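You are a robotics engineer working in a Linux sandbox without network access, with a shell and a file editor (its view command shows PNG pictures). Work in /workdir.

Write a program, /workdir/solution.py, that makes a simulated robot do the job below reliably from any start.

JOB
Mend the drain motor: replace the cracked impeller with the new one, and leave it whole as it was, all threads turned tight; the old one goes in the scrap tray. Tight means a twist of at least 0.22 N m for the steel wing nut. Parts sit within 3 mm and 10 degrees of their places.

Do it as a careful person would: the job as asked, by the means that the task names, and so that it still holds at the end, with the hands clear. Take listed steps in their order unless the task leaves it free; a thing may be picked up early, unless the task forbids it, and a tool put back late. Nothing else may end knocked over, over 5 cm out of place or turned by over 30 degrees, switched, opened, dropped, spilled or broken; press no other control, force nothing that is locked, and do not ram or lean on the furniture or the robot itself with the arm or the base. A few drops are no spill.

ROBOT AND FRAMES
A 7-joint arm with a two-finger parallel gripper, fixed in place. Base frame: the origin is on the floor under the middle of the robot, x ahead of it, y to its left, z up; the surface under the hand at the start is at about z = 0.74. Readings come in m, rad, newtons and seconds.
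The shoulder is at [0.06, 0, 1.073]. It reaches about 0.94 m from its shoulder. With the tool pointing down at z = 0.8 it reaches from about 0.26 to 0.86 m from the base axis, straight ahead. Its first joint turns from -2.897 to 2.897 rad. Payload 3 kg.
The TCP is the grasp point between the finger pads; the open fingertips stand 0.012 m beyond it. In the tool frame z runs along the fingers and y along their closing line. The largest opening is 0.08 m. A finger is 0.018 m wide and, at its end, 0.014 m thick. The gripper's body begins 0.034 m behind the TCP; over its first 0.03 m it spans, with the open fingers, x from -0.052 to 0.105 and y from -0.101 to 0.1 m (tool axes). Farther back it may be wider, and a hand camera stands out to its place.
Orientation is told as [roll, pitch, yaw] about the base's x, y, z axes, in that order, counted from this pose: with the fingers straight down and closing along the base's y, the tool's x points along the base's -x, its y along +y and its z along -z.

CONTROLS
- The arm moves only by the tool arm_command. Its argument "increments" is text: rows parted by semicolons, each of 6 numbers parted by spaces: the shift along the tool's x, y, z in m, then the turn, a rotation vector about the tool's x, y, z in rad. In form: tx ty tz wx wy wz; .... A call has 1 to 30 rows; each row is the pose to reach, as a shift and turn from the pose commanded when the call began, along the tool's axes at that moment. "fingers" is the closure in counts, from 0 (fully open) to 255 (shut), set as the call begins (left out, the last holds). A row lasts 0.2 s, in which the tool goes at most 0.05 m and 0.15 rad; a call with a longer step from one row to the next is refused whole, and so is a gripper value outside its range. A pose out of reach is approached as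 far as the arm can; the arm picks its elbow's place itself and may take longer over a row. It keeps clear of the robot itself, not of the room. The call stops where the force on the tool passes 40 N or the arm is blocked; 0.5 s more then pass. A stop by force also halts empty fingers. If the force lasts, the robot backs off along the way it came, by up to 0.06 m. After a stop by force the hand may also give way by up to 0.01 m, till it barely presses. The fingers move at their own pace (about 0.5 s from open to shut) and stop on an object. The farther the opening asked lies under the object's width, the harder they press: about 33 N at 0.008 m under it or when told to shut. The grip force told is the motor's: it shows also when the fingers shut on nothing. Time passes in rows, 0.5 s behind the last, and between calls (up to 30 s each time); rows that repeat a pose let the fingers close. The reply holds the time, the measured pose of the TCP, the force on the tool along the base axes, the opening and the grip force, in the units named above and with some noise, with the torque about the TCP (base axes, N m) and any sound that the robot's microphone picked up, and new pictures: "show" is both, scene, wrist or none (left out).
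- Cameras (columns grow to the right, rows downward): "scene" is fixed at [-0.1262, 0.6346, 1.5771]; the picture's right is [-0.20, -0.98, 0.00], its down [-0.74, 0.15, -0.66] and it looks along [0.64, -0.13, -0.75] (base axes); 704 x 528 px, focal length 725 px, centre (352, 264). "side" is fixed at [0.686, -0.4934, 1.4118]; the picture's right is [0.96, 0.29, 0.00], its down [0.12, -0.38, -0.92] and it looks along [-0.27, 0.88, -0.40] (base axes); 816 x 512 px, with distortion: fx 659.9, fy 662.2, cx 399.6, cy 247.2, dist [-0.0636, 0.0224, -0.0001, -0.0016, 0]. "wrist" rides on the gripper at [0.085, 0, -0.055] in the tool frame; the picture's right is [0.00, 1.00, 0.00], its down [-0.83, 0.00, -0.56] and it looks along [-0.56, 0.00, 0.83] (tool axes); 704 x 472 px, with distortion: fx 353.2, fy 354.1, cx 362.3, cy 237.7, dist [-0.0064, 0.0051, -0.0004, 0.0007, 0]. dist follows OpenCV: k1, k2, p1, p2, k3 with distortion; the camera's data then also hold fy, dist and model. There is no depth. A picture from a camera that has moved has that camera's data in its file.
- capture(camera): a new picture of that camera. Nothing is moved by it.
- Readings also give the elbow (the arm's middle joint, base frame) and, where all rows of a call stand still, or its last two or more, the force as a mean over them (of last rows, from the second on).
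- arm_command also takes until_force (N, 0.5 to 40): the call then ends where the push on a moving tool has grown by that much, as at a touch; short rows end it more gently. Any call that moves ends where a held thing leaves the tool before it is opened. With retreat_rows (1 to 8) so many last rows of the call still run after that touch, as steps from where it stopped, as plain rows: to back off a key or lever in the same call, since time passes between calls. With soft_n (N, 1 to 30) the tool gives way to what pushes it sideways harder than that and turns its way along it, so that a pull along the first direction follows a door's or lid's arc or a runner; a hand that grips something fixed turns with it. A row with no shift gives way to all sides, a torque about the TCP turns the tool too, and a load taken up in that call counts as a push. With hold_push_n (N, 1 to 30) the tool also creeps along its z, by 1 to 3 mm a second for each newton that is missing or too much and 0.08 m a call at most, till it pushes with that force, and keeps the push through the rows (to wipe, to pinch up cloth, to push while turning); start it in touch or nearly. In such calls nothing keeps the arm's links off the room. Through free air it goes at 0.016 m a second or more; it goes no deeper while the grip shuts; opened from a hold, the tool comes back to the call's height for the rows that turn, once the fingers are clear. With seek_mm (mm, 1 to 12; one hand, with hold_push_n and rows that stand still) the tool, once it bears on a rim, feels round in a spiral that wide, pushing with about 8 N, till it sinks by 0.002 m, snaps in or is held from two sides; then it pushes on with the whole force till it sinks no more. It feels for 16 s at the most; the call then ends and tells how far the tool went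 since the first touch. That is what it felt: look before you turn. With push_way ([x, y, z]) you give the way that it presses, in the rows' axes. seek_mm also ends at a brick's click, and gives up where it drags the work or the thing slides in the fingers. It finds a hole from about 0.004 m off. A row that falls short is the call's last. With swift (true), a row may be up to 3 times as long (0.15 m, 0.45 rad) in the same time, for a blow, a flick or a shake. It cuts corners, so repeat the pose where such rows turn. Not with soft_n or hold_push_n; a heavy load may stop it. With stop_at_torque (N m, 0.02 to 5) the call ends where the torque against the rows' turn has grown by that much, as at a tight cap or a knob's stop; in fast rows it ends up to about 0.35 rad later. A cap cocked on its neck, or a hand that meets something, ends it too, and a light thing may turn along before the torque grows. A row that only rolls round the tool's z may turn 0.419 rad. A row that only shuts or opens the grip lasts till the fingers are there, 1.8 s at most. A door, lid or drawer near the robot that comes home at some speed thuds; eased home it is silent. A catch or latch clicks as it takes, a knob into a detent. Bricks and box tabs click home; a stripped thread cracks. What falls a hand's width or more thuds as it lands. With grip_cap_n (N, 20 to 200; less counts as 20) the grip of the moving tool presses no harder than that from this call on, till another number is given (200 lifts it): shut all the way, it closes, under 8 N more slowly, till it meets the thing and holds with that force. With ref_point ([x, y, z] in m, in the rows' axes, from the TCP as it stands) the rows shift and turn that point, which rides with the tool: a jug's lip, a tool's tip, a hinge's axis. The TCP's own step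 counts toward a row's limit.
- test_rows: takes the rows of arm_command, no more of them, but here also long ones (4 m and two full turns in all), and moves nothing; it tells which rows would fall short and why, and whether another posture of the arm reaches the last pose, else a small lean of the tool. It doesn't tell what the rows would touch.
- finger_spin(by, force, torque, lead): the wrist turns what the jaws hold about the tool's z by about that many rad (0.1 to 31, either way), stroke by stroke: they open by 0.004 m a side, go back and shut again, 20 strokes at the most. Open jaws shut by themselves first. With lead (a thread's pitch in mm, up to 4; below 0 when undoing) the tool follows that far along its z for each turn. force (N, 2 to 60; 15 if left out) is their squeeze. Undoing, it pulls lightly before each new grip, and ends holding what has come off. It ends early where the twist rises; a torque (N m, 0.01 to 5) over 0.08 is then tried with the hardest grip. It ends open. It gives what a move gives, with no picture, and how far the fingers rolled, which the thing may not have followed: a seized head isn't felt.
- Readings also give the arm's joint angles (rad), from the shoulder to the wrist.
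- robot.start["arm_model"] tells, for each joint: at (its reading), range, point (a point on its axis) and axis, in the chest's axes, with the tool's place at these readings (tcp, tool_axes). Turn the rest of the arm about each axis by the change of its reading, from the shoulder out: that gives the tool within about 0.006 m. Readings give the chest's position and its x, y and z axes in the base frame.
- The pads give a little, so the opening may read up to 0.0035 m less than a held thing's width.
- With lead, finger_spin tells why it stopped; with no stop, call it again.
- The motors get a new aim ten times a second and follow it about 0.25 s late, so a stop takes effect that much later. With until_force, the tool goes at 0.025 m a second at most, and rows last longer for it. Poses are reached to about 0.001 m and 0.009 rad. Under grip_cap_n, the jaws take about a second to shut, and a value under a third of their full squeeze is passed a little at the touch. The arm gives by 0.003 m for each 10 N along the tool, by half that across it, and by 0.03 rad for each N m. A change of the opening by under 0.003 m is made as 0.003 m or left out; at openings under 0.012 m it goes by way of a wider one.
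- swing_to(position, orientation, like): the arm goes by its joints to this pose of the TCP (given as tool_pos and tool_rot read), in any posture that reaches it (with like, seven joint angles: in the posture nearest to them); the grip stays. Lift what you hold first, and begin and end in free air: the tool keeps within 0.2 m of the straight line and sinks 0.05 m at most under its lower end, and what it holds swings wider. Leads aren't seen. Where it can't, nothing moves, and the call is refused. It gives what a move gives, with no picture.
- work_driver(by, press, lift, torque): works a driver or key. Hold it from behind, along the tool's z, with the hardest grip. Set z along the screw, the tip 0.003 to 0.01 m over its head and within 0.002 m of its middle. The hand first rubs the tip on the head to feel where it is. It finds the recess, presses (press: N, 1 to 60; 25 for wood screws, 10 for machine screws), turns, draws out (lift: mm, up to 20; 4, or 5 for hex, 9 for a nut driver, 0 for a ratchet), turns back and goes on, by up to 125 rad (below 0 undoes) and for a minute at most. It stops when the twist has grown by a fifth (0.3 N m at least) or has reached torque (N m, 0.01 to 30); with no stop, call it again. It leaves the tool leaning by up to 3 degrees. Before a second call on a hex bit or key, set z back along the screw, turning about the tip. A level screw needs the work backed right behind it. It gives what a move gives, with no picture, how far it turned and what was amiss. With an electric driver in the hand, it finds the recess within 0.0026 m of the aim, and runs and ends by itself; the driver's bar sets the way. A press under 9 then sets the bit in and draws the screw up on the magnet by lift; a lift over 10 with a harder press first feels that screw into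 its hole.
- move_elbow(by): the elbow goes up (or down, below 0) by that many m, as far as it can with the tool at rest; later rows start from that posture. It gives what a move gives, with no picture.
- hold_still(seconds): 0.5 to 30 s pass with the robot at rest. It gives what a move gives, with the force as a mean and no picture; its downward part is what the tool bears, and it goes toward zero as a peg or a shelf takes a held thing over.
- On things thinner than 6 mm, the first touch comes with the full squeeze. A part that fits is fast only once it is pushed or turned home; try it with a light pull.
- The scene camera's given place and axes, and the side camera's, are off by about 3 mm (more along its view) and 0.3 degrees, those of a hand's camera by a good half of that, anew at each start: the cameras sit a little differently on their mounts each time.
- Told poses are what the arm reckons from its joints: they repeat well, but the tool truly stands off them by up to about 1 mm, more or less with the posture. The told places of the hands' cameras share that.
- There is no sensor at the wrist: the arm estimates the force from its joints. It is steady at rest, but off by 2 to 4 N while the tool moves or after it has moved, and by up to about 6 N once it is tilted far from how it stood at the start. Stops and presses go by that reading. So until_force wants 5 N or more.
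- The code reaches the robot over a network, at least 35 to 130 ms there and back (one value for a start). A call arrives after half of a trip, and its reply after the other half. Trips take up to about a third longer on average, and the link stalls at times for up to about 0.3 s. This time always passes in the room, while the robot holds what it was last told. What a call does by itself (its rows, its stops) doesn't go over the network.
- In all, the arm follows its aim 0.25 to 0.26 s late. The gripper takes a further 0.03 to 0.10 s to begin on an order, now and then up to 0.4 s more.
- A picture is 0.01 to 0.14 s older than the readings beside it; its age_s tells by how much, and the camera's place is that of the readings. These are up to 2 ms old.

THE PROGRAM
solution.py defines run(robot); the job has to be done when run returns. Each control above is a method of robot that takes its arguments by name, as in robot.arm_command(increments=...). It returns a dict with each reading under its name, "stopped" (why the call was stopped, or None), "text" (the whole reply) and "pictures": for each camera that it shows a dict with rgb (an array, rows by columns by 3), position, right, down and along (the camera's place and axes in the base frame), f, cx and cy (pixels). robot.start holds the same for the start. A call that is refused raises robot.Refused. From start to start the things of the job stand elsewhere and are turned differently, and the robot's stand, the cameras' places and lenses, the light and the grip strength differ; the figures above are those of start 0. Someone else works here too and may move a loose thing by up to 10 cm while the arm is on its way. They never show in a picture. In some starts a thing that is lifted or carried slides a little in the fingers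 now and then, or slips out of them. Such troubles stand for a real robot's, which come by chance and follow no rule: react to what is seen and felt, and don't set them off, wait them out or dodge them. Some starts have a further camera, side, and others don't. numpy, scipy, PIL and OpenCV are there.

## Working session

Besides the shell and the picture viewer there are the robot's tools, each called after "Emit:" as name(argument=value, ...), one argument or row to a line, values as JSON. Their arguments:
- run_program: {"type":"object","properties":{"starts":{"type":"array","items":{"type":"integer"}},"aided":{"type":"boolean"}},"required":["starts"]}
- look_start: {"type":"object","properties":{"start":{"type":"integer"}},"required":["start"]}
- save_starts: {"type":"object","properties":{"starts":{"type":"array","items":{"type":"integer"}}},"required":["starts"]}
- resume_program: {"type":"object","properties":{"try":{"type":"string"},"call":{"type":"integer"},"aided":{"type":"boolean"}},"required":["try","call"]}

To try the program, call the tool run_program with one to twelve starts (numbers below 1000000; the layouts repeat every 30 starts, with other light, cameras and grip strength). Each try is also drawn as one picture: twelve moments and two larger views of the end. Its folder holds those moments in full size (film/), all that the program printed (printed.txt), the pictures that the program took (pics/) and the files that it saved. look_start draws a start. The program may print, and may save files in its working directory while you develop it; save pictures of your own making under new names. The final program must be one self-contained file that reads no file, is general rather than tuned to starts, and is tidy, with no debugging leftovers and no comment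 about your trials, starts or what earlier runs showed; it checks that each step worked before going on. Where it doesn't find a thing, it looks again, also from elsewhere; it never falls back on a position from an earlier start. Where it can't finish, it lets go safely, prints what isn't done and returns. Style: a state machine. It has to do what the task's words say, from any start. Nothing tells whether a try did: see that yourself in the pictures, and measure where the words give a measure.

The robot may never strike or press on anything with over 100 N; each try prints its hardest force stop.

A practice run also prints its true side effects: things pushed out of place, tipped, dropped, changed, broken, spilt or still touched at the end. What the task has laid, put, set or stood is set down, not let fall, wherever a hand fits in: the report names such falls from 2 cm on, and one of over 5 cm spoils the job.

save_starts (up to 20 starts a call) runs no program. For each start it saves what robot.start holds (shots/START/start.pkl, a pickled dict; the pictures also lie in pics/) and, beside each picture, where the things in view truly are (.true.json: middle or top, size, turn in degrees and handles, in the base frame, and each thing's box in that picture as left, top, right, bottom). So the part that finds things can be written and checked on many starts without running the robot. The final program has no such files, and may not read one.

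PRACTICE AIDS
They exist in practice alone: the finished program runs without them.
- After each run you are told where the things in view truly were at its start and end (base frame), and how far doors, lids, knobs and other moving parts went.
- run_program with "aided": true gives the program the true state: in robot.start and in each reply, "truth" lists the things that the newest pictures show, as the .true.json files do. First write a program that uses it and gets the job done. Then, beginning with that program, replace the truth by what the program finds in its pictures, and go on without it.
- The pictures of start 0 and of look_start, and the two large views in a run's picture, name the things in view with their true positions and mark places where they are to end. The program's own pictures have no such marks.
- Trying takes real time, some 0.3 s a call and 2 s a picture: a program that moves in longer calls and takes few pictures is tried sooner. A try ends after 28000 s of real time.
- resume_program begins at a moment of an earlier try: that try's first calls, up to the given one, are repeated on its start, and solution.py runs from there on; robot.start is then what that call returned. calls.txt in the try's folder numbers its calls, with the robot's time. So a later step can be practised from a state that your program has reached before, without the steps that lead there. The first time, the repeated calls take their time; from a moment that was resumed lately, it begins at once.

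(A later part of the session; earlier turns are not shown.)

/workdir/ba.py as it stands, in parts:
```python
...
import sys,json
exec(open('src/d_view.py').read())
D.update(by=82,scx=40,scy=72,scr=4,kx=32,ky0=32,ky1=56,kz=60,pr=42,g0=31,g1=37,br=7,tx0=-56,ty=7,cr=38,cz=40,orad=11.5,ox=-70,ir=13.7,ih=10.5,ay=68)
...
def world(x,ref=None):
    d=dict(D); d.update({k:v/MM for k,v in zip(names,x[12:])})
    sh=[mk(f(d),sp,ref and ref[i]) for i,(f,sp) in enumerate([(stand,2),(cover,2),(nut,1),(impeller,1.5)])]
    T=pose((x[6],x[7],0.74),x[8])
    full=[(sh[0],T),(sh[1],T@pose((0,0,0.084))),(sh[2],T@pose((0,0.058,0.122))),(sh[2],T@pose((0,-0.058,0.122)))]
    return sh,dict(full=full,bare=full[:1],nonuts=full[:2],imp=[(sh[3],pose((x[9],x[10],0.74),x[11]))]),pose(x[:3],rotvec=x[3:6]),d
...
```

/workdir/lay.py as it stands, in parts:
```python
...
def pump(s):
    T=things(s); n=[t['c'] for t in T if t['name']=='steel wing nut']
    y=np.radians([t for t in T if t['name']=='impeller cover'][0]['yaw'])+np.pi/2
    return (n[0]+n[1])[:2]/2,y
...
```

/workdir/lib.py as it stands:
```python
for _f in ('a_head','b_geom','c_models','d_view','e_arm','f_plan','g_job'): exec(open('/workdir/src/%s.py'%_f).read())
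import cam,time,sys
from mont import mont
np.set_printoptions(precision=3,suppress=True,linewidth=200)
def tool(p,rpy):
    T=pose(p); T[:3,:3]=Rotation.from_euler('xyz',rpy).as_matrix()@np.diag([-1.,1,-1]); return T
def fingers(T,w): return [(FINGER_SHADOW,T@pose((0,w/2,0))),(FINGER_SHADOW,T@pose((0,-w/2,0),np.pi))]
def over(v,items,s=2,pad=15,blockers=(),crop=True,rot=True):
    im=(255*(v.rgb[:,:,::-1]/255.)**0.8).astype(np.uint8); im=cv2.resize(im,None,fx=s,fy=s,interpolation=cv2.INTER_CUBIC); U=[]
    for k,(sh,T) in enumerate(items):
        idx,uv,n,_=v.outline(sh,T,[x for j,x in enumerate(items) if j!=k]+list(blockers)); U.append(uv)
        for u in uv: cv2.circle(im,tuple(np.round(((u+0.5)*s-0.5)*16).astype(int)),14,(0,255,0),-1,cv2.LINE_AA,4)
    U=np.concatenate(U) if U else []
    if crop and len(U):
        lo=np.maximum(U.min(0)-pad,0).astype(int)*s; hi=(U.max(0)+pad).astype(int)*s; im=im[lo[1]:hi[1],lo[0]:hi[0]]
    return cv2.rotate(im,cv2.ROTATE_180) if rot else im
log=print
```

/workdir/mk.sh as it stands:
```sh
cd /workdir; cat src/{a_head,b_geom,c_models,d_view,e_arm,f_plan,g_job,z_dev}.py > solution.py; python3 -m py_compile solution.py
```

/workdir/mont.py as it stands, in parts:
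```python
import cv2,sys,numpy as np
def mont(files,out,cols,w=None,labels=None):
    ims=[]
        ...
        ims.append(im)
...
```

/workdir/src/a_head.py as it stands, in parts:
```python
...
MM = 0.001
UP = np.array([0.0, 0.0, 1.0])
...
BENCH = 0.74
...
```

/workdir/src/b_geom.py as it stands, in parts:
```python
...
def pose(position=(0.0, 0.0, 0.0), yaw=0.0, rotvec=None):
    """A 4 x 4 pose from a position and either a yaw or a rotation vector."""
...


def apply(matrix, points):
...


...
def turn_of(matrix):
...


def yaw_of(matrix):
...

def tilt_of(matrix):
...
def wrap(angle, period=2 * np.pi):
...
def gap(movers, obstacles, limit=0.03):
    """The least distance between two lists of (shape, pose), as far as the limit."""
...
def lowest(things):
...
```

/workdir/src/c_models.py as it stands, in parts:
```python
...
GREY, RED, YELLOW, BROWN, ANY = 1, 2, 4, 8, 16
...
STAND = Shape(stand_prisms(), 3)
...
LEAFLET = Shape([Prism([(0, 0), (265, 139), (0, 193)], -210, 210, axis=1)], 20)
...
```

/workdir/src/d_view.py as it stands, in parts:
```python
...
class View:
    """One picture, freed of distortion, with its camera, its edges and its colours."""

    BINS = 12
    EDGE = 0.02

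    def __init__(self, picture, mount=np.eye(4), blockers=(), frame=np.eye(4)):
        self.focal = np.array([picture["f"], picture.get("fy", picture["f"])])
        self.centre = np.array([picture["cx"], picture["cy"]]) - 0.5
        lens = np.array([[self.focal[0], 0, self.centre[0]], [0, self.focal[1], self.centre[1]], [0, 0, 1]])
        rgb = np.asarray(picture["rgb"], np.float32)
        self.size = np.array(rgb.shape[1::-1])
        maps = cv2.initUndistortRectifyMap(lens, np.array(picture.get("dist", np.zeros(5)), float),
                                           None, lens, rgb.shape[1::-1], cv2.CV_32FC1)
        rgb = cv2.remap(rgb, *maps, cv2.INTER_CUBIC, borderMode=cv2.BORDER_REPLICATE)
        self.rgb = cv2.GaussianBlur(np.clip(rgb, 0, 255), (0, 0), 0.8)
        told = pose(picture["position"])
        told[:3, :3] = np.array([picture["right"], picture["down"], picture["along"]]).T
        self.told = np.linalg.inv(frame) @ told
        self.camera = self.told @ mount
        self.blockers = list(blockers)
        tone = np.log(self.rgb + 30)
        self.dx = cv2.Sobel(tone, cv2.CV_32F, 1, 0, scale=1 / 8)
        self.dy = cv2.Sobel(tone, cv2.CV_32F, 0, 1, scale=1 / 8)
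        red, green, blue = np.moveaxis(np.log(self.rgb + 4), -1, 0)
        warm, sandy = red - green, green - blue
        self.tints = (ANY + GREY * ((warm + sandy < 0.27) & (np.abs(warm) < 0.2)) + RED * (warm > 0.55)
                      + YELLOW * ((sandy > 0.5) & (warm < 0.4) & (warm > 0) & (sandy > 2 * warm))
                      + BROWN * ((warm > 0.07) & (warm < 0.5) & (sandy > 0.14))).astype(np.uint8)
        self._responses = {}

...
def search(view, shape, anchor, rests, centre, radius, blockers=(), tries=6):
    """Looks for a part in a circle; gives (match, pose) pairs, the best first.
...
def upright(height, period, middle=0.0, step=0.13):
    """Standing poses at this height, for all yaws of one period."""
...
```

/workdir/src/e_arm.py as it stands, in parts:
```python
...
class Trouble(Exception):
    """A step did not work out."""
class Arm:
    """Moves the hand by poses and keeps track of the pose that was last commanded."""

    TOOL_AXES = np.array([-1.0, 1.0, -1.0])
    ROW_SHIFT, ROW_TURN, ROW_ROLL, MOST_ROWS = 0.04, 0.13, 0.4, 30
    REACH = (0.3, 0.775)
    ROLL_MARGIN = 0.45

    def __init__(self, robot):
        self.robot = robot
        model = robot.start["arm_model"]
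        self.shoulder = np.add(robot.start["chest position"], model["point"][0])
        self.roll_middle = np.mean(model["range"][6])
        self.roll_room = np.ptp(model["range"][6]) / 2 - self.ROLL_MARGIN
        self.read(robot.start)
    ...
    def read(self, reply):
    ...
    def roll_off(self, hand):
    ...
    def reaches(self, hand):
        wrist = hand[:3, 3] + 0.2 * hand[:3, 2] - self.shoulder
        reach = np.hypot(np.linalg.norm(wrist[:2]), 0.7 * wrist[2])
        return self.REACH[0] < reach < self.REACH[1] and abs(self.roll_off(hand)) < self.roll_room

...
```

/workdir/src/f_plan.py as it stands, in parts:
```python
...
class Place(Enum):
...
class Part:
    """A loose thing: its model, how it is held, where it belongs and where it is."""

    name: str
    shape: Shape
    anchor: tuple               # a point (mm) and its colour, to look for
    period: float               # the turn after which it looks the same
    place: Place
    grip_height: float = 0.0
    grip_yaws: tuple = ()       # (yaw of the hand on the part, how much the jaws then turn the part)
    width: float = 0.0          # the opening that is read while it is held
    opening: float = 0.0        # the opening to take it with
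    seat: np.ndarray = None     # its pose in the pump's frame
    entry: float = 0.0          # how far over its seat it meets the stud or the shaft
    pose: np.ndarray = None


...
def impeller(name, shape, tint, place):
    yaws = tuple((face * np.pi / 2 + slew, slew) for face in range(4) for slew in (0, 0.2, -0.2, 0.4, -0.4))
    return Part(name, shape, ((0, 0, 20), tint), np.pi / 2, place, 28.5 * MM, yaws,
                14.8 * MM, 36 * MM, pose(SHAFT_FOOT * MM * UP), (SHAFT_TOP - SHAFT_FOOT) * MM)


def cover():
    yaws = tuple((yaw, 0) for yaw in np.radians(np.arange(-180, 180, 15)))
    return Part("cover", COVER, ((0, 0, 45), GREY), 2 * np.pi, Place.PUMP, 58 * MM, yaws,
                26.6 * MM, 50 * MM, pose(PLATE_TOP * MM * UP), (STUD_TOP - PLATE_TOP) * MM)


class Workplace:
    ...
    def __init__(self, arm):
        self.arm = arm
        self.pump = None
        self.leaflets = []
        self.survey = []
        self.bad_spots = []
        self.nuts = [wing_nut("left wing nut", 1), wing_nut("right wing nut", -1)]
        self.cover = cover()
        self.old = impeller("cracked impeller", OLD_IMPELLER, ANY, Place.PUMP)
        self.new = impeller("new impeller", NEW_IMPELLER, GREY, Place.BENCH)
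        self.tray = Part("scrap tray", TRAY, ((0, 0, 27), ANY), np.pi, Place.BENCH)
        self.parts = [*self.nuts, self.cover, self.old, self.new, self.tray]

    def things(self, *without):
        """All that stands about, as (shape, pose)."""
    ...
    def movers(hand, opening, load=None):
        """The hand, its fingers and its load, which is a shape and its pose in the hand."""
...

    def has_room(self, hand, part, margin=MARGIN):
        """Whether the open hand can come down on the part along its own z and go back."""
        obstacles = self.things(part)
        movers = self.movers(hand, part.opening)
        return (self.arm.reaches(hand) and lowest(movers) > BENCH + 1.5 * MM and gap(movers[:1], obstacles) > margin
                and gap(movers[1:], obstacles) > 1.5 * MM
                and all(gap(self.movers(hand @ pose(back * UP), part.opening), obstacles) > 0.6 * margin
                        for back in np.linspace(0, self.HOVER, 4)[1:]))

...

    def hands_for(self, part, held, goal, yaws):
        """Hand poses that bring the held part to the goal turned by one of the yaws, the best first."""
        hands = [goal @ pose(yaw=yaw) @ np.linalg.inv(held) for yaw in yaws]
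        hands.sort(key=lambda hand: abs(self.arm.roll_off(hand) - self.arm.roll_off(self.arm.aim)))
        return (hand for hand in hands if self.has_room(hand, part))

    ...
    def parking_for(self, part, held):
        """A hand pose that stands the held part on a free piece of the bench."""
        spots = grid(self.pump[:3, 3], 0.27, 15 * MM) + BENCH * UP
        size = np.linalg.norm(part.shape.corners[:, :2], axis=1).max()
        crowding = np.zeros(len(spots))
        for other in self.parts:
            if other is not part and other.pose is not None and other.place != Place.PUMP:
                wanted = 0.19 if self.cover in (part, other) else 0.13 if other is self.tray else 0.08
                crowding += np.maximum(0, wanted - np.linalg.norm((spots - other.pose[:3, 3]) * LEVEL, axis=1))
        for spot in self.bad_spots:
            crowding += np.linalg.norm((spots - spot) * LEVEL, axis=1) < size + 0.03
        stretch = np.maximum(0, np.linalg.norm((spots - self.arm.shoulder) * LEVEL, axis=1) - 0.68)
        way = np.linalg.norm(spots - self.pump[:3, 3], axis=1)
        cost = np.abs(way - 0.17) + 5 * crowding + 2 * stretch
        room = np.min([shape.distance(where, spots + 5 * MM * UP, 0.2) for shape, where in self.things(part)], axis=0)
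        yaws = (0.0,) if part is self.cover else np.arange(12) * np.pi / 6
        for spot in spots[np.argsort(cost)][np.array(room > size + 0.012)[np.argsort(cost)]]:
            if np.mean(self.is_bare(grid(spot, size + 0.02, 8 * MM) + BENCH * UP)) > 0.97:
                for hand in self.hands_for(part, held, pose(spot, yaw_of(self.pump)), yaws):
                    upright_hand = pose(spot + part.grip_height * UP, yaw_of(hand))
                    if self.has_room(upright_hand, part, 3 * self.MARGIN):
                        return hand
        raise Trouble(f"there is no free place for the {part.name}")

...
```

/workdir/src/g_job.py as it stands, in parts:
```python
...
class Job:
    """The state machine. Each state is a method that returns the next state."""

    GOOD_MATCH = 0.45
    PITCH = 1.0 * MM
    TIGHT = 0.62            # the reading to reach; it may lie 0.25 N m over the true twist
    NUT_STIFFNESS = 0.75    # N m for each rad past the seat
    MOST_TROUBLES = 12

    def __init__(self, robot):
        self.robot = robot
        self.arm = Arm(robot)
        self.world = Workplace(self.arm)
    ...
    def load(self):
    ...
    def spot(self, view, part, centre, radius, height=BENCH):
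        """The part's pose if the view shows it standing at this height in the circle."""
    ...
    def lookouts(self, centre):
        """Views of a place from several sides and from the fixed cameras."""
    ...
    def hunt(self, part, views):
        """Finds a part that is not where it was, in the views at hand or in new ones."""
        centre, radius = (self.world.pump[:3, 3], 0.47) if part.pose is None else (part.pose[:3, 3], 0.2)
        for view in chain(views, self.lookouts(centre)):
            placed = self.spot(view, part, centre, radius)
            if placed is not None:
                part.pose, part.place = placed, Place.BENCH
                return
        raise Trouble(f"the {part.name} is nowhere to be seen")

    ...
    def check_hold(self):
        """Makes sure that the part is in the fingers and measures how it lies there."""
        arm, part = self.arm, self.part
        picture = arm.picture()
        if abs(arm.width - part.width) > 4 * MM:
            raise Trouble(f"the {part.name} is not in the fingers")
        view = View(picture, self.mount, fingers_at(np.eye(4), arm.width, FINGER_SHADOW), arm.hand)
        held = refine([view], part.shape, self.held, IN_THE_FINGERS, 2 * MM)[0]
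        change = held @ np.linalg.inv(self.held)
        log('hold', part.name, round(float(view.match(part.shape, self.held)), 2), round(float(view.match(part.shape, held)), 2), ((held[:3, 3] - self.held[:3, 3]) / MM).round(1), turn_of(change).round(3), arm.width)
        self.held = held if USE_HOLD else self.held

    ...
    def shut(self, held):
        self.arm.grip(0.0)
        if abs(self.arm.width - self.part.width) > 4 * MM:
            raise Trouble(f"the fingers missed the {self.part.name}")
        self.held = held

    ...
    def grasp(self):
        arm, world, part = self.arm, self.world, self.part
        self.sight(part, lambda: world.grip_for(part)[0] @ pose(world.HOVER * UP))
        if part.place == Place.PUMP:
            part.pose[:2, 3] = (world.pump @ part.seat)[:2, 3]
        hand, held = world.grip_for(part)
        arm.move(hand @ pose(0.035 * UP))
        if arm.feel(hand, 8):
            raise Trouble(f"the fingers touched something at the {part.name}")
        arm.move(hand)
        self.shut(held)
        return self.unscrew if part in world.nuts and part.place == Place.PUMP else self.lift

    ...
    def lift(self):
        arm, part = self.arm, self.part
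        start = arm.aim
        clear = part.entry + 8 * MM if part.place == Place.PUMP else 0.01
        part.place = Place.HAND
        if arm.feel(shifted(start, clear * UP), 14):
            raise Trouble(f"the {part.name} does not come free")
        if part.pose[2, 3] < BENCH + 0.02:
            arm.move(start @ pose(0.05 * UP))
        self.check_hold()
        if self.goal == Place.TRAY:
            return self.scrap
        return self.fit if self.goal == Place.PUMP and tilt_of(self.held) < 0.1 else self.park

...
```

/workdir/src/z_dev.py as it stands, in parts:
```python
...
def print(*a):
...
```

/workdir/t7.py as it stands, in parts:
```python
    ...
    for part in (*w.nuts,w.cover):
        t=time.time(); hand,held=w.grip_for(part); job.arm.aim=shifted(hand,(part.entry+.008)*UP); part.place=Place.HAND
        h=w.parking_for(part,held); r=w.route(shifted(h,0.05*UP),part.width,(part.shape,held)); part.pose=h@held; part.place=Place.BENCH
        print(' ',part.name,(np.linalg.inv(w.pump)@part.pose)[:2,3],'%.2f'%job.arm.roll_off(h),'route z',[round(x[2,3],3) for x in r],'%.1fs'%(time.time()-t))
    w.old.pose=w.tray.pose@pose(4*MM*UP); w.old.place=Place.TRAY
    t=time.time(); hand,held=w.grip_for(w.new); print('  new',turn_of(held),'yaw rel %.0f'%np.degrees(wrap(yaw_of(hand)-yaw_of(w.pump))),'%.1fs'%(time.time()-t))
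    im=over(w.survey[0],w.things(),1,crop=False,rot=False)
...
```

View /workdir/v/a.png

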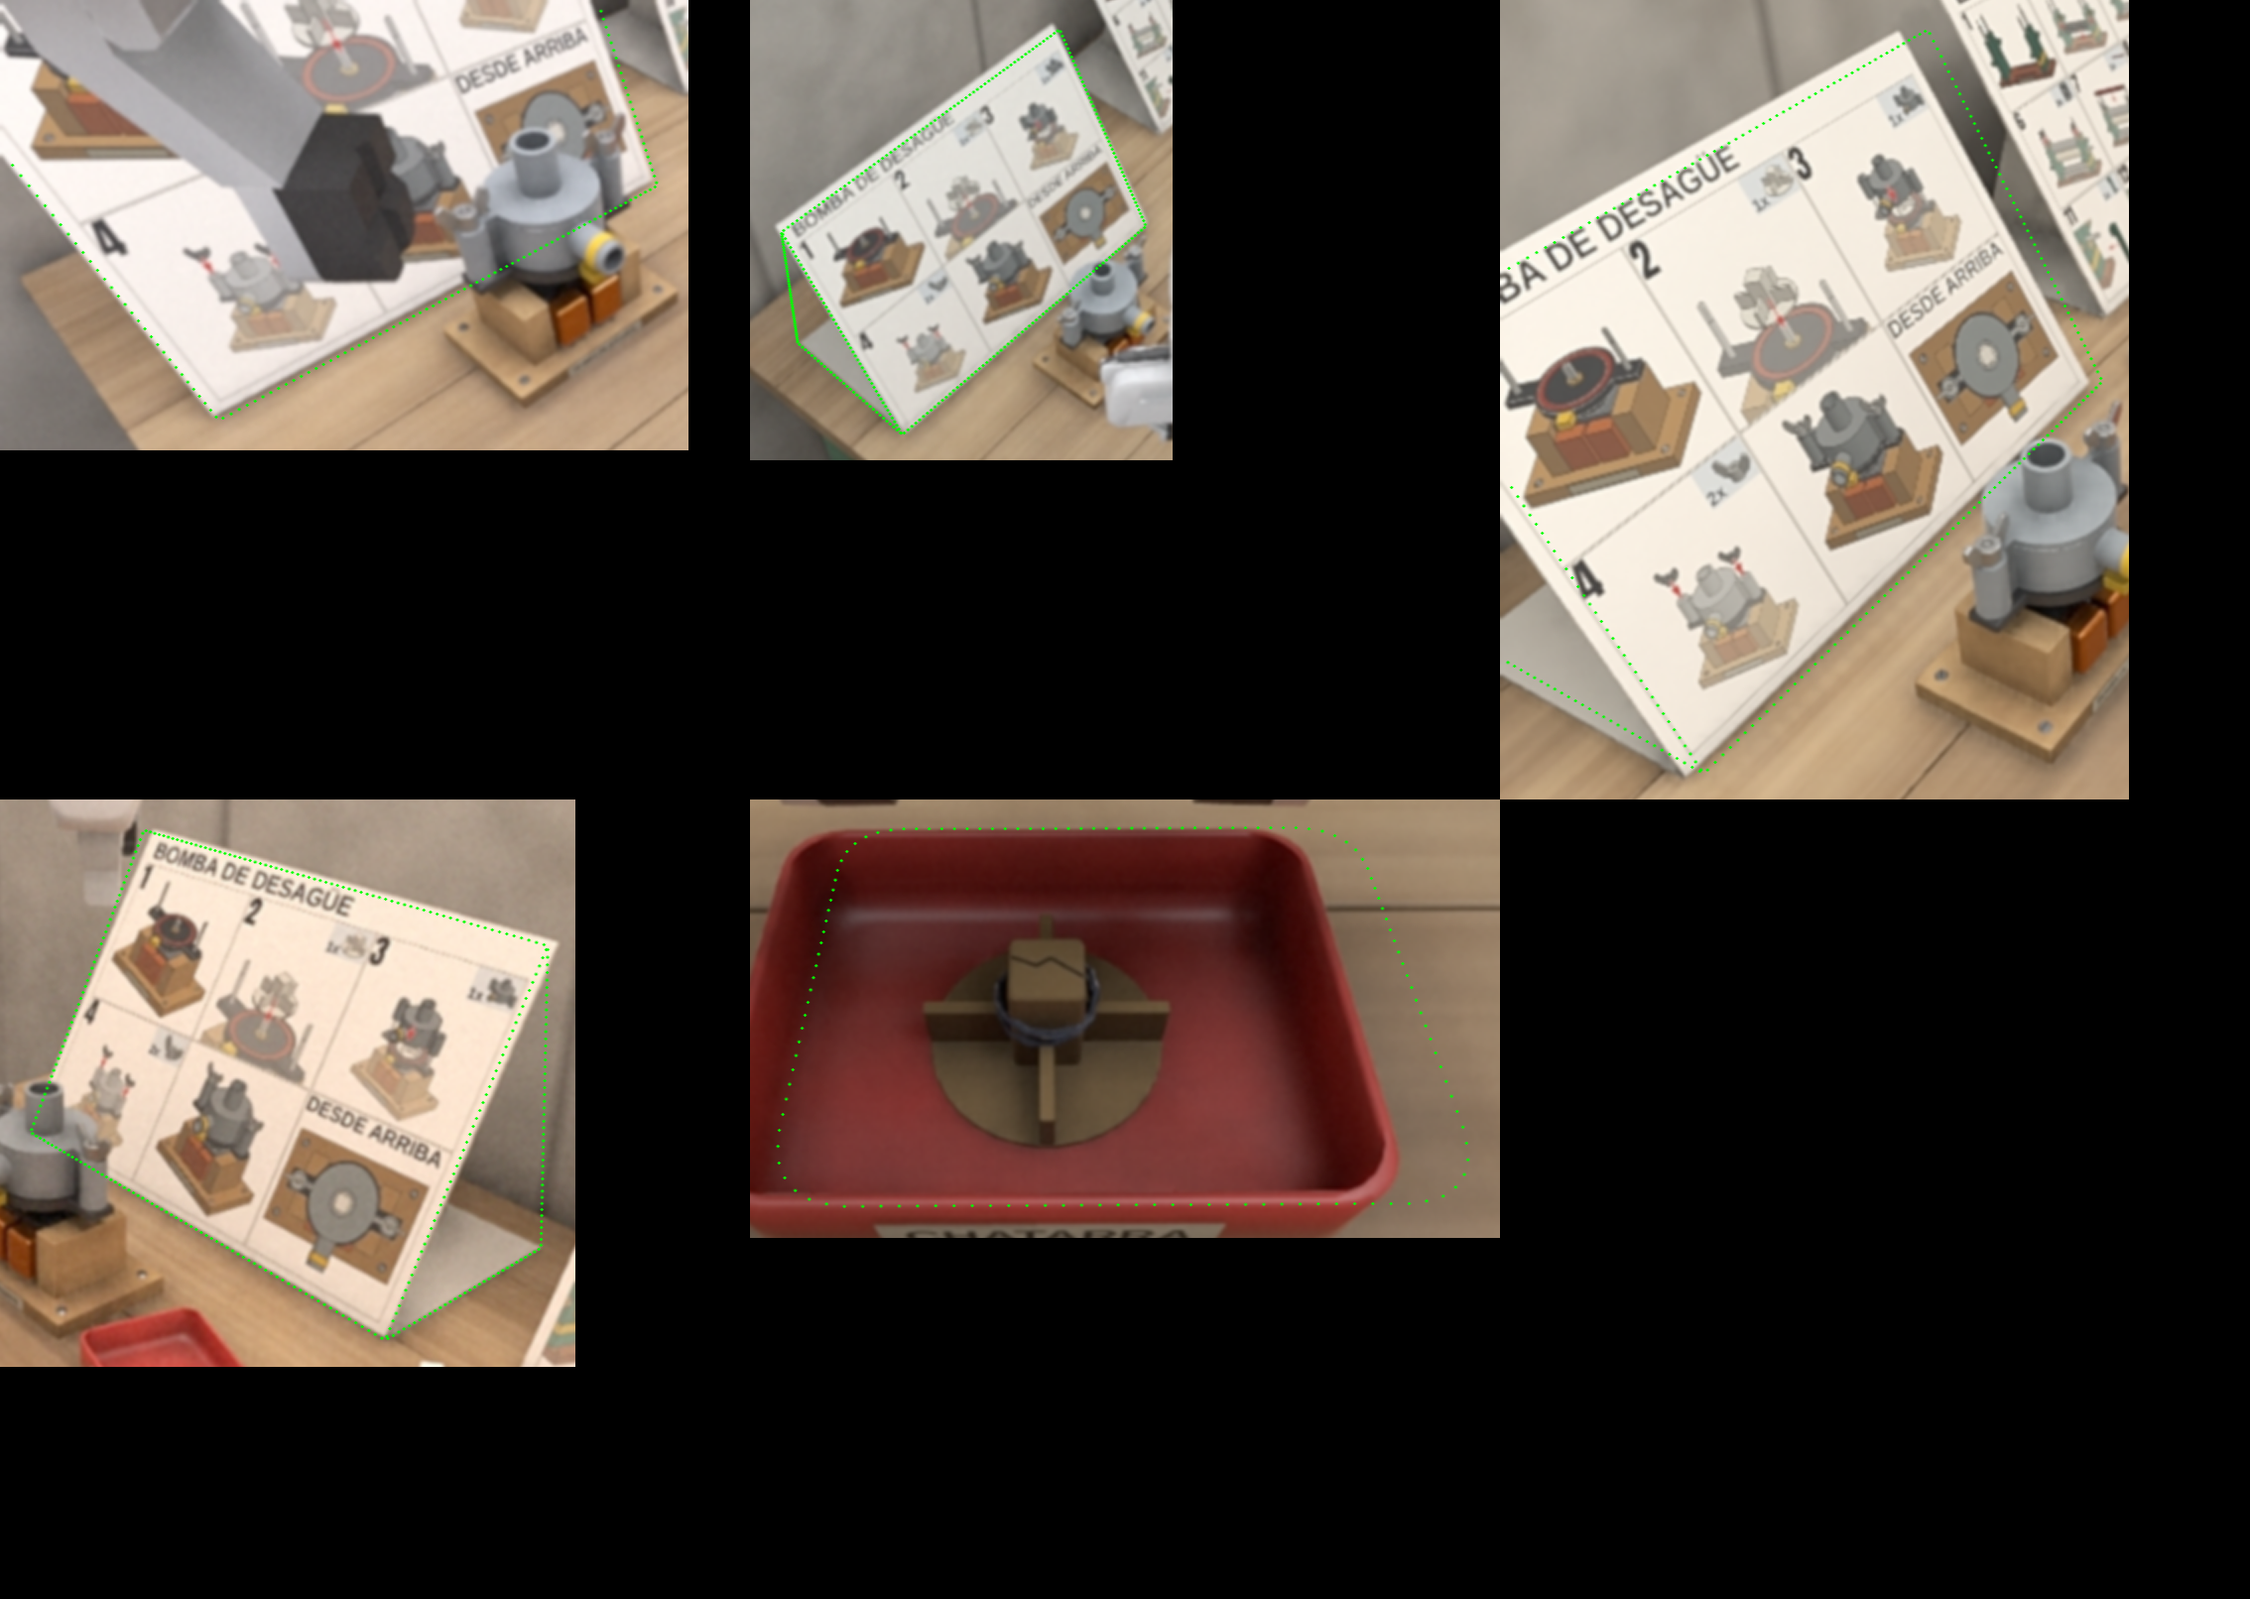

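```bash
cd /workdir && python3 - <<'E'
s=open('src/e_arm.py').read()
s=s.replace("    REACH = (0.3, 0.775)\n","    WRIST_UP, WRIST_ASIDE, REACH = 0.21, 0.088, (0.2, 0.705)\n")
s=s.replace("""        wrist = hand[:3, 3] + 0.2 * hand[:3, 2] - self.shoulder
        reach = np.hypot(np.linalg.norm(wrist[:2]), 0.7 * wrist[2])
""","""        shoulder = apply(np.linalg.inv(hand), self.shoulder)
        reach = np.hypot(np.linalg.norm(shoulder[:2]) - self.WRIST_ASIDE, shoulder[2] - self.WRIST_UP)
""")
open('src/e_arm.py','w').write(s)
E
cat > t8.py <<'E'
from lib import *
import types
d=cam.load('runs/013_start0/survey.pkl')
job=Job(types.SimpleNamespace(start=d['start'])); w=job.world; w.pump=d['pump']
w.leaflets=[(LEAFLET,w.pump@pose((0.162,0.01,0),0.017))]
w.new.pose=w.pump@pose((0.11,-0.042,0),np.radians(8))
for pitch in (0,0.17,-0.17,0.35,-0.35):
  o=''
  for yaw in range(-180,180,15):
    hand=w.pump@pose((0.11,-0.042,0.0285),np.radians(yaw))@pose(rotvec=(0,pitch,0)); m=w.movers(hand,0.036)
    if w.arm.reaches(hand): o+=' %d:%.0f/%.0f'%(yaw,gap(m,[(STAND,w.pump)])/MM,gap(m,w.leaflets)/MM)
  print(pitch,o)
E
python3 t8.py
```

```text
0  -180:17/-14 -165:18/-13 -75:-5/-17 -60:-4/-13 -45:-6/-3 -30:-11/12 -15:-10/30 0:-10/30 15:-3/30 30:0/14 45:-12/-1 60:-13/-12 75:-13/-17 90:-13/-16 105:-5/-17 120:-4/-13 135:14/-3 150:17/-6 165:19/-13
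0.17  -180:9/2 -165:11/2 -75:-3/-20 -60:4/-17 -45:1/-10 -30:0/3 60:-13/-16 75:-13/-20 90:-12/-18 105:-10/-14 120:-7/-9 135:4/2 150:11/8 165:11/2
-0.17  -75:-10/-14 -60:-7/-9 -45:-7/2 -30:-8/19 -15:-8/30 0:-12/30 15:-13/30 30:-9/21 45:-12/4 60:-13/-8 75:-13/-14 90:-9/-17 105:-3/-20 120:4/-17 135:21/-10 150:24/-19
0.35  -180:1/20 -165:-1/20 -75:-1/-24 -60:11/-23 90:-14/-20 105:-15/-12 120:-12/-5 135:-6/8 150:-1/25 165:-0/20
-0.35  -75:-15/-12 -60:-12/-5 -45:-12/8 -30:-22/25 -15:-22/30 0:-12/30 15:-12/30 30:-15/28 45:-15/10 60:-15/-4 75:-12/-11 90:-3/-19 105:-1/-24 120:11/-23
```

```bash
cd /workdir && python3 - <<'E'
s=open('src/f_plan.py').read()
a=s.index("    def has_room("); b=s.index("    def hands_for(")
s=s[:a]+'''    def room(self, hand, part):
        """The least gap while the open hand comes down on the part along its own z."""
        obstacles = self.things(part)
        movers = self.movers(hand, part.opening)
        if not self.arm.reaches(hand) or lowest(movers) < BENCH + 1.5 * MM or gap(movers[1:], obstacles) < 1.5 * MM:
            return 0.0
        least = gap(movers[:1], obstacles)
        for back in np.linspace(0, self.HOVER, 5)[1:]:
            if least > 0:
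                least = min(least, gap(self.movers(hand @ pose(back * UP), part.opening), obstacles))
        return least if self.arm.reaches(hand @ pose(self.HOVER * UP)) else 0.0

    def grip_for(self, part):
        """The best hand pose to take the part with, and whether the part can be fitted as it is then held."""
        options = []
        for (yaw, awkward), pitch in product(part.grip_yaws, np.radians([0, 5, -5, 10, -10, 15, -15, 22, -22, 30, -30])):
            hand = part.pose @ pose(part.grip_height * UP, yaw) @ pose(rotvec=(0, pitch, 0))
            cost = awkward + 0.05 * abs(self.arm.roll_off(hand) - self.arm.roll_off(self.arm.aim))
            options.append((cost + (0.8 + abs(pitch) if pitch else 0), hand, awkward < 0.8 and pitch == 0))
        best = (np.inf, None, False)
        for cost, hand, plain in sorted(options, key=lambda option: option[0]):
            if cost < best[0]:
                room = self.room(hand, part)
                cost += 200 * max(0, 0.012 - room)
                if room > 3 * MM and cost < best[0]:
                    best = (cost, hand, plain)
        if best[1] is None:
            raise Trouble(f"the hand has no room at the {part.name}")
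        log('grip', round(self.room(best[1], part) / MM, 1), best[2], np.degrees([wrap(yaw_of(best[1]) - yaw_of(self.pump)), tilt_of(best[1])]).round())
        return best[1:]

'''+s[b:]
s=s.replace("if self.has_room(hand, part))","if self.room(hand, part) > self.MARGIN)")
s=s.replace("if self.has_room(upright_hand, part, 3 * self.MARGIN):","if self.room(upright_hand, part) > 3 * self.MARGIN:")
s=s.replace("yaws = tuple((face * np.pi / 2 + slew, slew) for face in range(4) for slew in (0, 0.2, -0.2, 0.4, -0.4))","yaws = tuple((np.radians(yaw), 0.8 * (yaw % 90 > 0)) for yaw in range(0, 360, 5))")
s=s.replace("yaws = tuple((yaw, 0) for yaw in np.radians(np.arange(-180, 180, 15)))","yaws = tuple((np.radians(yaw), abs(yaw) / 240) for yaw in range(-180, 180, 15))")
s=s.replace("# (yaw of the hand on the part, how much the jaws then turn the part)","# (yaw of the hand on the part, how awkward that is)")
open('src/f_plan.py','w').write(s)
s=open('src/g_job.py').read()
s=s.replace("hand, held = world.grip_for(part)\n","hand, self.plain = world.grip_for(part)\n").replace("        self.shut(held)\n        return","        self.shut(np.linalg.inv(hand) @ part.pose)\n        return")
s=s.replace("self.goal == Place.PUMP and tilt_of(self.held) < 0.1","self.goal == Place.PUMP and self.plain")
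s=s.replace("abs(self.arm.width - self.part.width) > 4 * MM","not -3 * MM < self.arm.width - self.part.width < 7 * MM").replace("abs(arm.width - part.width) > 4 * MM","not -3 * MM < arm.width - part.width < 7 * MM")
open('src/g_job.py','w').write(s)
s=open('t7.py').read()
s=s.replace("hand,held=w.grip_for(part);","hand,_=w.grip_for(part); held=np.linalg.inv(hand)@part.pose;").replace("hand,held=w.grip_for(w.new); print('  new',turn_of(held),","hand,held=w.grip_for(w.new); print('  new',").replace("[round(x[2,3],3) for x in r]","np.array([x[2,3] for x in r])")
open('t7.py','w').write(s)
E
python3 t7.py | grep -v "grip 30\|grip 1[0-9].* True"
```

```text
runs/013_start0/survey.pkl
leaflets [(array([0.162, 0.01 ]), np.float64(1.0)), (array([ 0.168, -0.527]), np.float64(0.0))]
spot scrap tray 0.47 [0.79, 0.79, 0.42] [0.539 0.475 0.74 ] -98.3
spot new impeller 0.47 [0.49, 0.36, 0.31] [0.476 0.636 0.74 ] -32.9
t 10.2
  left wing nut [-0.17  0.  ] 1.43 route z [0.896 0.805] 0.1s
  right wing nut [-0.085 -0.148] 0.69 route z [0.896 0.805] 0.1s
  cover [-0.064  0.17 ] -1.36 route z [0.939 0.848] 0.1s
grip 7.9 False [-168.   15.]
  new yaw rel -168 1.4s
runs/013_start14/survey.pkl
leaflets [(array([0.105, 0.022]), np.float64(-9.0)), (array([ 0.177, -0.524]), np.float64(1.0))]
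spot scrap tray 0.47 [0.91, 0.53, 0.51] [0.349 0.573 0.74 ] 39.8
spot new impeller 0.47 [0.63, 0.62, 0.5] [0.406 0.448 0.74 ] 31.2
t 7.9
  left wing nut [-0.17 -0.  ] 1.19 route z [0.896 0.805] 0.1s
  right wing nut [-0.148 -0.085] -0.24 route z [0.896 0.805] 0.1s
  cover [-0.17   0.191] -1.65 route z [0.939 0.848] 0.1s
  new yaw rel -14 0.0s
runs/013_start20/survey.pkl
leaflets [(array([ 0.153, -0.065]), np.float64(3.0)), (array([ 0.168, -0.518]), np.float64(0.0))]
spot scrap tray 0.47 [0.77, 0.61, 0.46] [0.788 0.131 0.74 ] 11.4
spot new impeller 0.47 [0.4, 0.38, 0.29] [ 0.277 -0.055  0.74 ] -16.5
spot new impeller 0.47 [0.75, 0.75, 0.68] [0.615 0.254 0.74 ] -64.1
t 18.0
  left wing nut [-0.119  0.121] -0.91 route z [0.896 0.805] 0.1s
  right wing nut [-0.165  0.046] -1.85 route z [0.896 0.805] 0.1s
  cover [0.046 0.21 ] 0.20 route z [0.939 0.848] 0.1s
grip 12.1 False [-4. 30.]
  new yaw rel -4 1.6s
runs/013_start23/survey.pkl
leaflets [(array([ 0.171, -0.533]), np.float64(0.0)), (array([ 0.162, -0.059]), np.float64(3.0))]
spot scrap tray 0.47 [0.86, 0.75, 0.75] [0.672 0.037 0.74 ] -80.7
spot new impeller 0.47 [0.38, 0.37, 0.35] [0.637 0.628 0.74 ] -36.9
spot new impeller 0.47 [0.79, 0.78, 0.65] [0.719 0.229 0.74 ] -3.5
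t 11.9
  left wing nut [-0.12 -0.12] 0.60 route z [0.916 0.916 0.805] 0.1s
  right wing nut [-0.12  0.12] 0.16 route z [0.916 0.916 0.805] 0.1s
  cover [0.045 0.21 ] -1.38 route z [0.939 0.848] 0.1s
grip 6.0 False [-24.  15.]
  new yaw rel -24 2.3s
runs/013_start5/survey.pkl
leaflets [(array([ 0.174, -0.539]), np.float64(0.0)), (array([0.096, 0.049]), np.float64(-3.0))]
spot scrap tray 0.47 [0.85, 0.53, 0.45] [0.46  0.318 0.74 ] -33.0
spot new impeller 0.47 [0.68, 0.68, 0.67] [0.612 0.36  0.74 ] -15.8
t 9.8
  left wing nut [-0.    0.17] 0.71 route z [0.896 0.805] 0.1s
  right wing nut [-0.17 -0.  ] 1.33 route z [0.896 0.805] 0.2s
  cover [-0.17   0.191] -1.60 route z [0.939 0.848] 0.1s
grip 22.0 True [29.  0.]
  new yaw rel 29 0.0s
runs/013_start8/survey.pkl
leaflets [(array([ 0.174, -0.026]), np.float64(-1.0)), (array([ 0.174, -0.542]), np.float64(0.0))]
spot scrap tray 0.47 [0.73, 0.54, 0.5] [0.428 0.412 0.74 ] -0.8
spot new impeller 0.47 [0.67, 0.67, 0.45] [0.241 0.635 0.74 ] -1.5
t 10.4
  left wing nut [-0.17  0.  ] 1.27 route z [0.896 0.805] 0.1s
  right wing nut [0.   0.17] 0.66 route z [0.916 0.916 0.805] 0.1s
  cover [-0.127 -0.191] -0.80 route z [0.939 0.848] 0.1s
grip 26.1 False [8. 0.]
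  new yaw rel 8 0.0s
```

View /workdir/v/a.png

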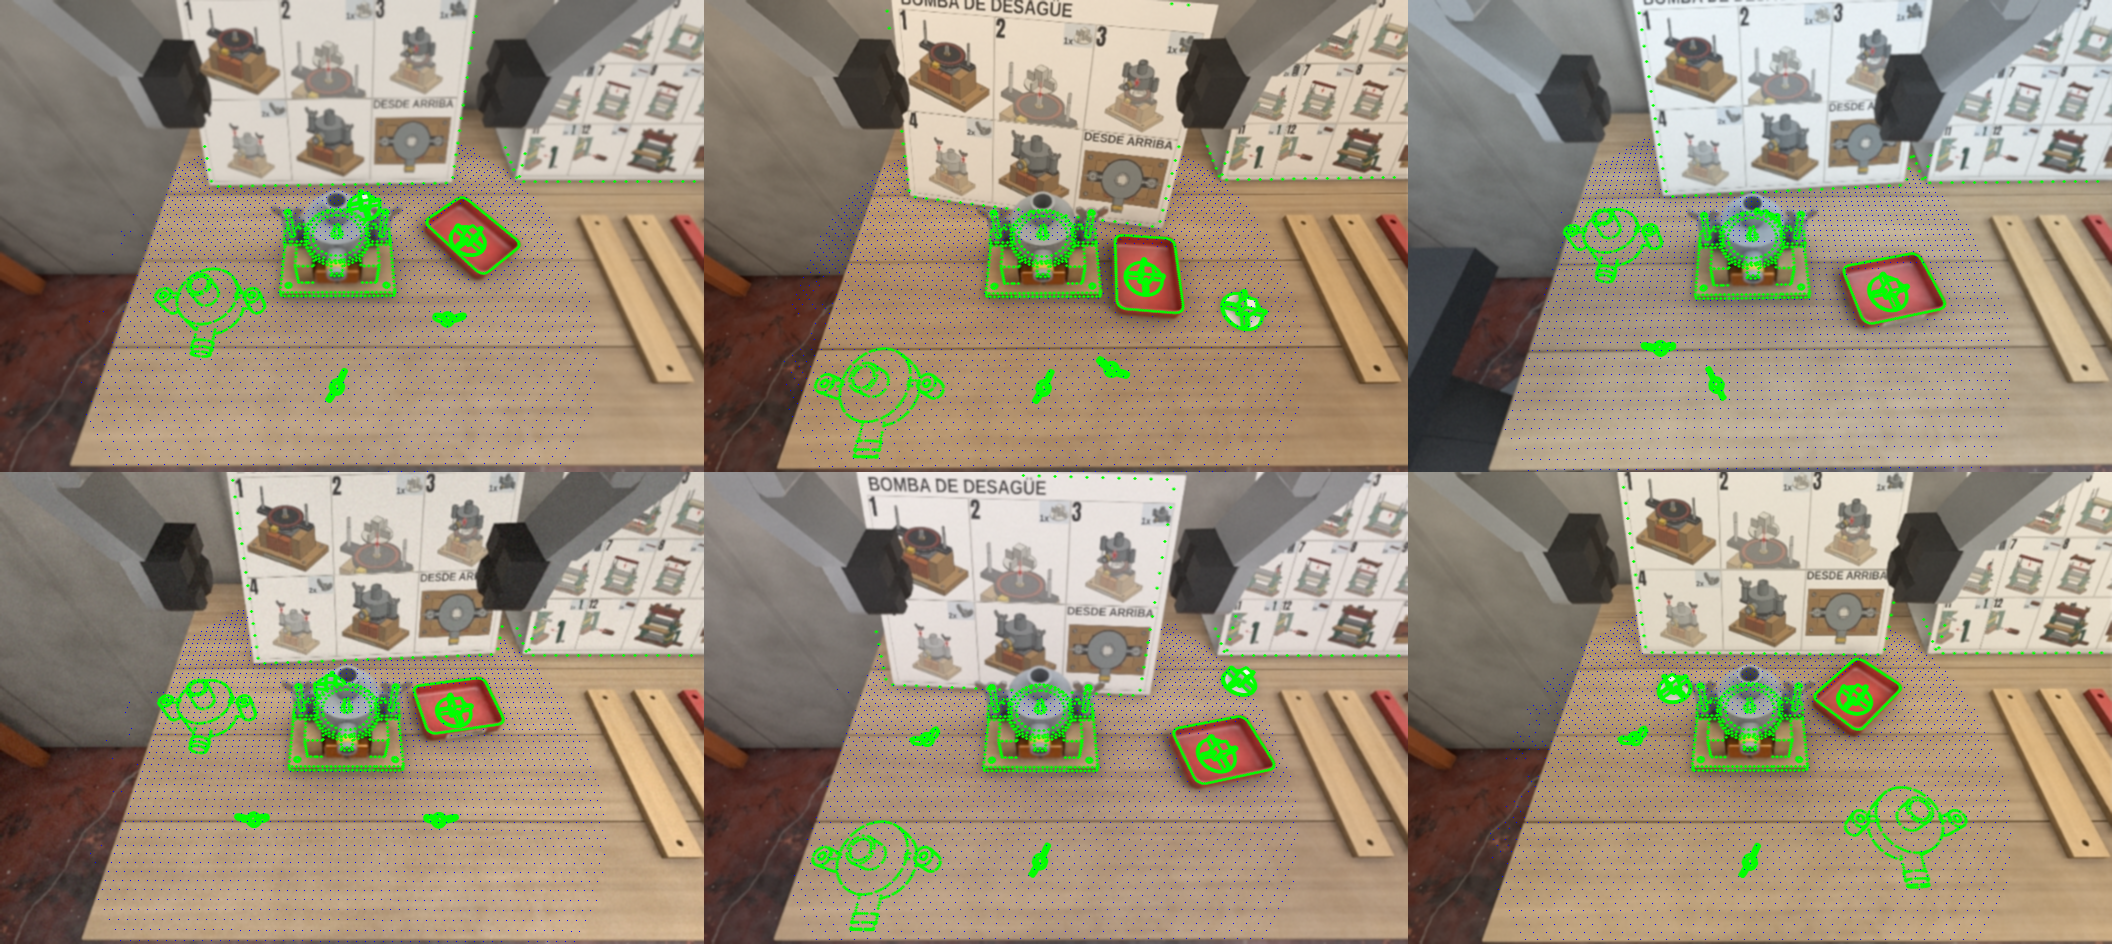

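```bash
cd /workdir && python3 - <<'E'
s=open('src/d_view.py').read()
s=s.replace("""        warm, sandy = red - green, green - blue
""","""        warm, sandy = red - green, green - blue
        wood = (np.abs(warm - self.WOOD[0]) < 0.12) & (np.abs(sandy - self.WOOD[1]) < 0.13)
        if wood.mean() > 0.1:
            warm, sandy = warm - np.median(warm[wood]) + self.WOOD[0], sandy - np.median(sandy[wood]) + self.WOOD[1]
""")
s=s.replace("    EDGE = 0.02\n","    EDGE = 0.02\n    WOOD = (0.19, 0.29)     # the bench's log(red / green) and log(green / blue), to balance the colours by\n")
s=s.replace("(warm > 0.07) & (warm < 0.5) & (sandy > 0.14)","(warm > 0.1) & (warm < 0.4) & (sandy > 0.18)")
open('src/d_view.py','w').write(s)
s=open('src/g_job.py').read()
s=s.replace('''        for view in chain(views, self.lookouts(centre)):
            placed = self.spot(view, part, centre, radius)
            if placed is not None:
                part.pose, part.place = placed, Place.BENCH
                return
''','''        best = (self.GOOD_MATCH, None)
        for number, view in enumerate(chain(views, self.lookouts(centre)), 1):
            found = search(view, part.shape, part.anchor, upright(BENCH, part.period), centre, radius, self.world.things(part))
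            log('hunt', part.name, radius, [round(float(m), 2) for m, _ in found[:3]], found and found[0][1][:3, 3].round(4), found and np.degrees(yaw_of(found[0][1])).round(1))
            best = max([best, *found], key=lambda pair: pair[0])
            if best[0] > self.SURE_MATCH or (best[1] is not None and number > len(views)):
                part.pose, part.place = best[1], Place.BENCH
                return
''').replace("    GOOD_MATCH = 0.45\n","    GOOD_MATCH, SURE_MATCH = 0.45, 0.56\n")
open('src/g_job.py','w').write(s)
s=open('src/f_plan.py').read()
s=s.replace("""((0, 0, 27), ANY), np.pi""","""((45, 0, 20), RED), np.pi""")
open('src/f_plan.py','w').write(s)
E
bash mk.sh
```

```text
(no output)
```

Emit:
run_program(
  starts=[2,3,4],
  aided=true,
)

```text
start 2: the program ran to its end; ended at 196 s after 97 calls; force stops 0; side effects: none; picture: runs/014_start2/film.png
truly, at the start (base frame, m): new impeller middle [0.379, 0.508, 0.754], turned 31.0 degrees; impeller cover middle [0.179, 0.611, 0.859], turned -45.0 degrees; steel wing nut middle [0.15, 0.663, 0.872], turned -45.0 degrees; steel wing nut middle [0.232, 0.581, 0.872], turned -45.0 degrees; scrap tray top [0.28, 0.454, 0.744], turned -35.0 degrees
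truly, at the end (base frame, m): new impeller middle [0.379, 0.508, 0.754], turned 31.0 degrees; impeller cover middle [0.18, 0.611, 0.859], turned -45.0 degrees; steel wing nut middle [0.07, 0.502, 0.75], turned 15.0 degrees; steel wing nut middle [0.232, 0.581, 0.872], turned -45.0 degrees; cracked impeller middle [0.191, 0.622, 0.84], turned -45.0 degrees; scrap tray top [0.28, 0.454, 0.744], turned -35.0 degrees; drain motor leaflet middle [0.395, 0.757, 0.873], turned -54.0 degrees; scrap tray middle [0.28, 0.454, 0.754], turned -35.0 degrees
          trouble: the hand has no room at the right wing nut
real 219 cpu 45

start 3: the program ran to its end; ended at 341 s after 202 calls; force stops 0; side effects: pump impeller worn is still touched; picture: runs/014_start3/film.png
truly, at the start (base frame, m): new impeller middle [0.488, 0.435, 0.754], turned -62.0 degrees; impeller cover middle [0.286, 0.646, 0.859], turned -45.0 degrees; steel wing nut middle [0.256, 0.699, 0.872], turned -45.0 degrees; steel wing nut middle [0.338, 0.617, 0.872], turned -45.0 degrees; scrap tray top [0.424, 0.542, 0.744], turned -149.0 degrees; feed board middle [0.612, 0.286, 0.746], turned 45.0 degrees; feed board middle [0.559, 0.339, 0.746], turned 45.0 degrees; pressure bar middle [0.658, 0.24, 0.747], turned 45.0 degrees; top bridge middle [0.717, 0.181, 0.75], turned 45.0 degrees
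truly, at the end (base frame, m): new impeller middle [0.488, 0.435, 0.754], turned -62.0 degrees; impeller cover middle [0.046, 0.676, 0.775], turned -45.0 degrees; steel wing nut middle [0.177, 0.537, 0.75], turned 15.0 degrees; steel wing nut middle [0.253, 0.492, 0.75], turned 45.0 degrees; cracked impeller middle [0.42, 0.541, 0.948], turned -73.0 degrees; scrap tray top [0.424, 0.542, 0.744], turned -149.0 degrees; scrap tray middle [0.424, 0.542, 0.754], turned -149.0 degrees; feed board middle [0.559, 0.339, 0.746], turned 45.0 degrees; drain motor leaflet middle [0.432, 0.859, 0.873], turned -35.0 degrees; feed board middle [0.612, 0.286, 0.746], turned 45.0 degrees; pressure bar middle [0.658, 0.24, 0.747], turned 45.0 degrees
          trouble: the scrap tray cannot be made out
real 371 cpu 19

start 4: the program ran to its end; ended at 206 s after 97 calls; force stops 0; side effects: none; picture: runs/014_start4/film.png
truly, at the start (base frame, m): new impeller middle [0.459, 0.506, 0.754], turned -36.0 degrees; impeller cover middle [0.25, 0.611, 0.859], turned -45.0 degrees; steel wing nut middle [0.221, 0.663, 0.872], turned -45.0 degrees; steel wing nut middle [0.303, 0.581, 0.872], turned -45.0 degrees; scrap tray top [0.378, 0.456, 0.744], turned -45.0 degrees
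truly, at the end (base frame, m): new impeller middle [0.459, 0.506, 0.754], turned -36.0 degrees; impeller cover middle [0.25, 0.611, 0.859], turned -45.0 degrees; steel wing nut middle [0.141, 0.502, 0.75], turned 14.0 degrees; steel wing nut middle [0.303, 0.581, 0.872], turned -45.0 degrees; cracked impeller middle [0.262, 0.622, 0.84], turned -45.0 degrees; scrap tray top [0.378, 0.456, 0.744], turned -45.0 degrees; drain motor leaflet middle [0.444, 0.811, 0.873], turned -42.0 degrees; scrap tray middle [0.378, 0.456, 0.754], turned -45.0 degrees
          trouble: the hand has no room at the right wing nut
real 220 cpu 46
```

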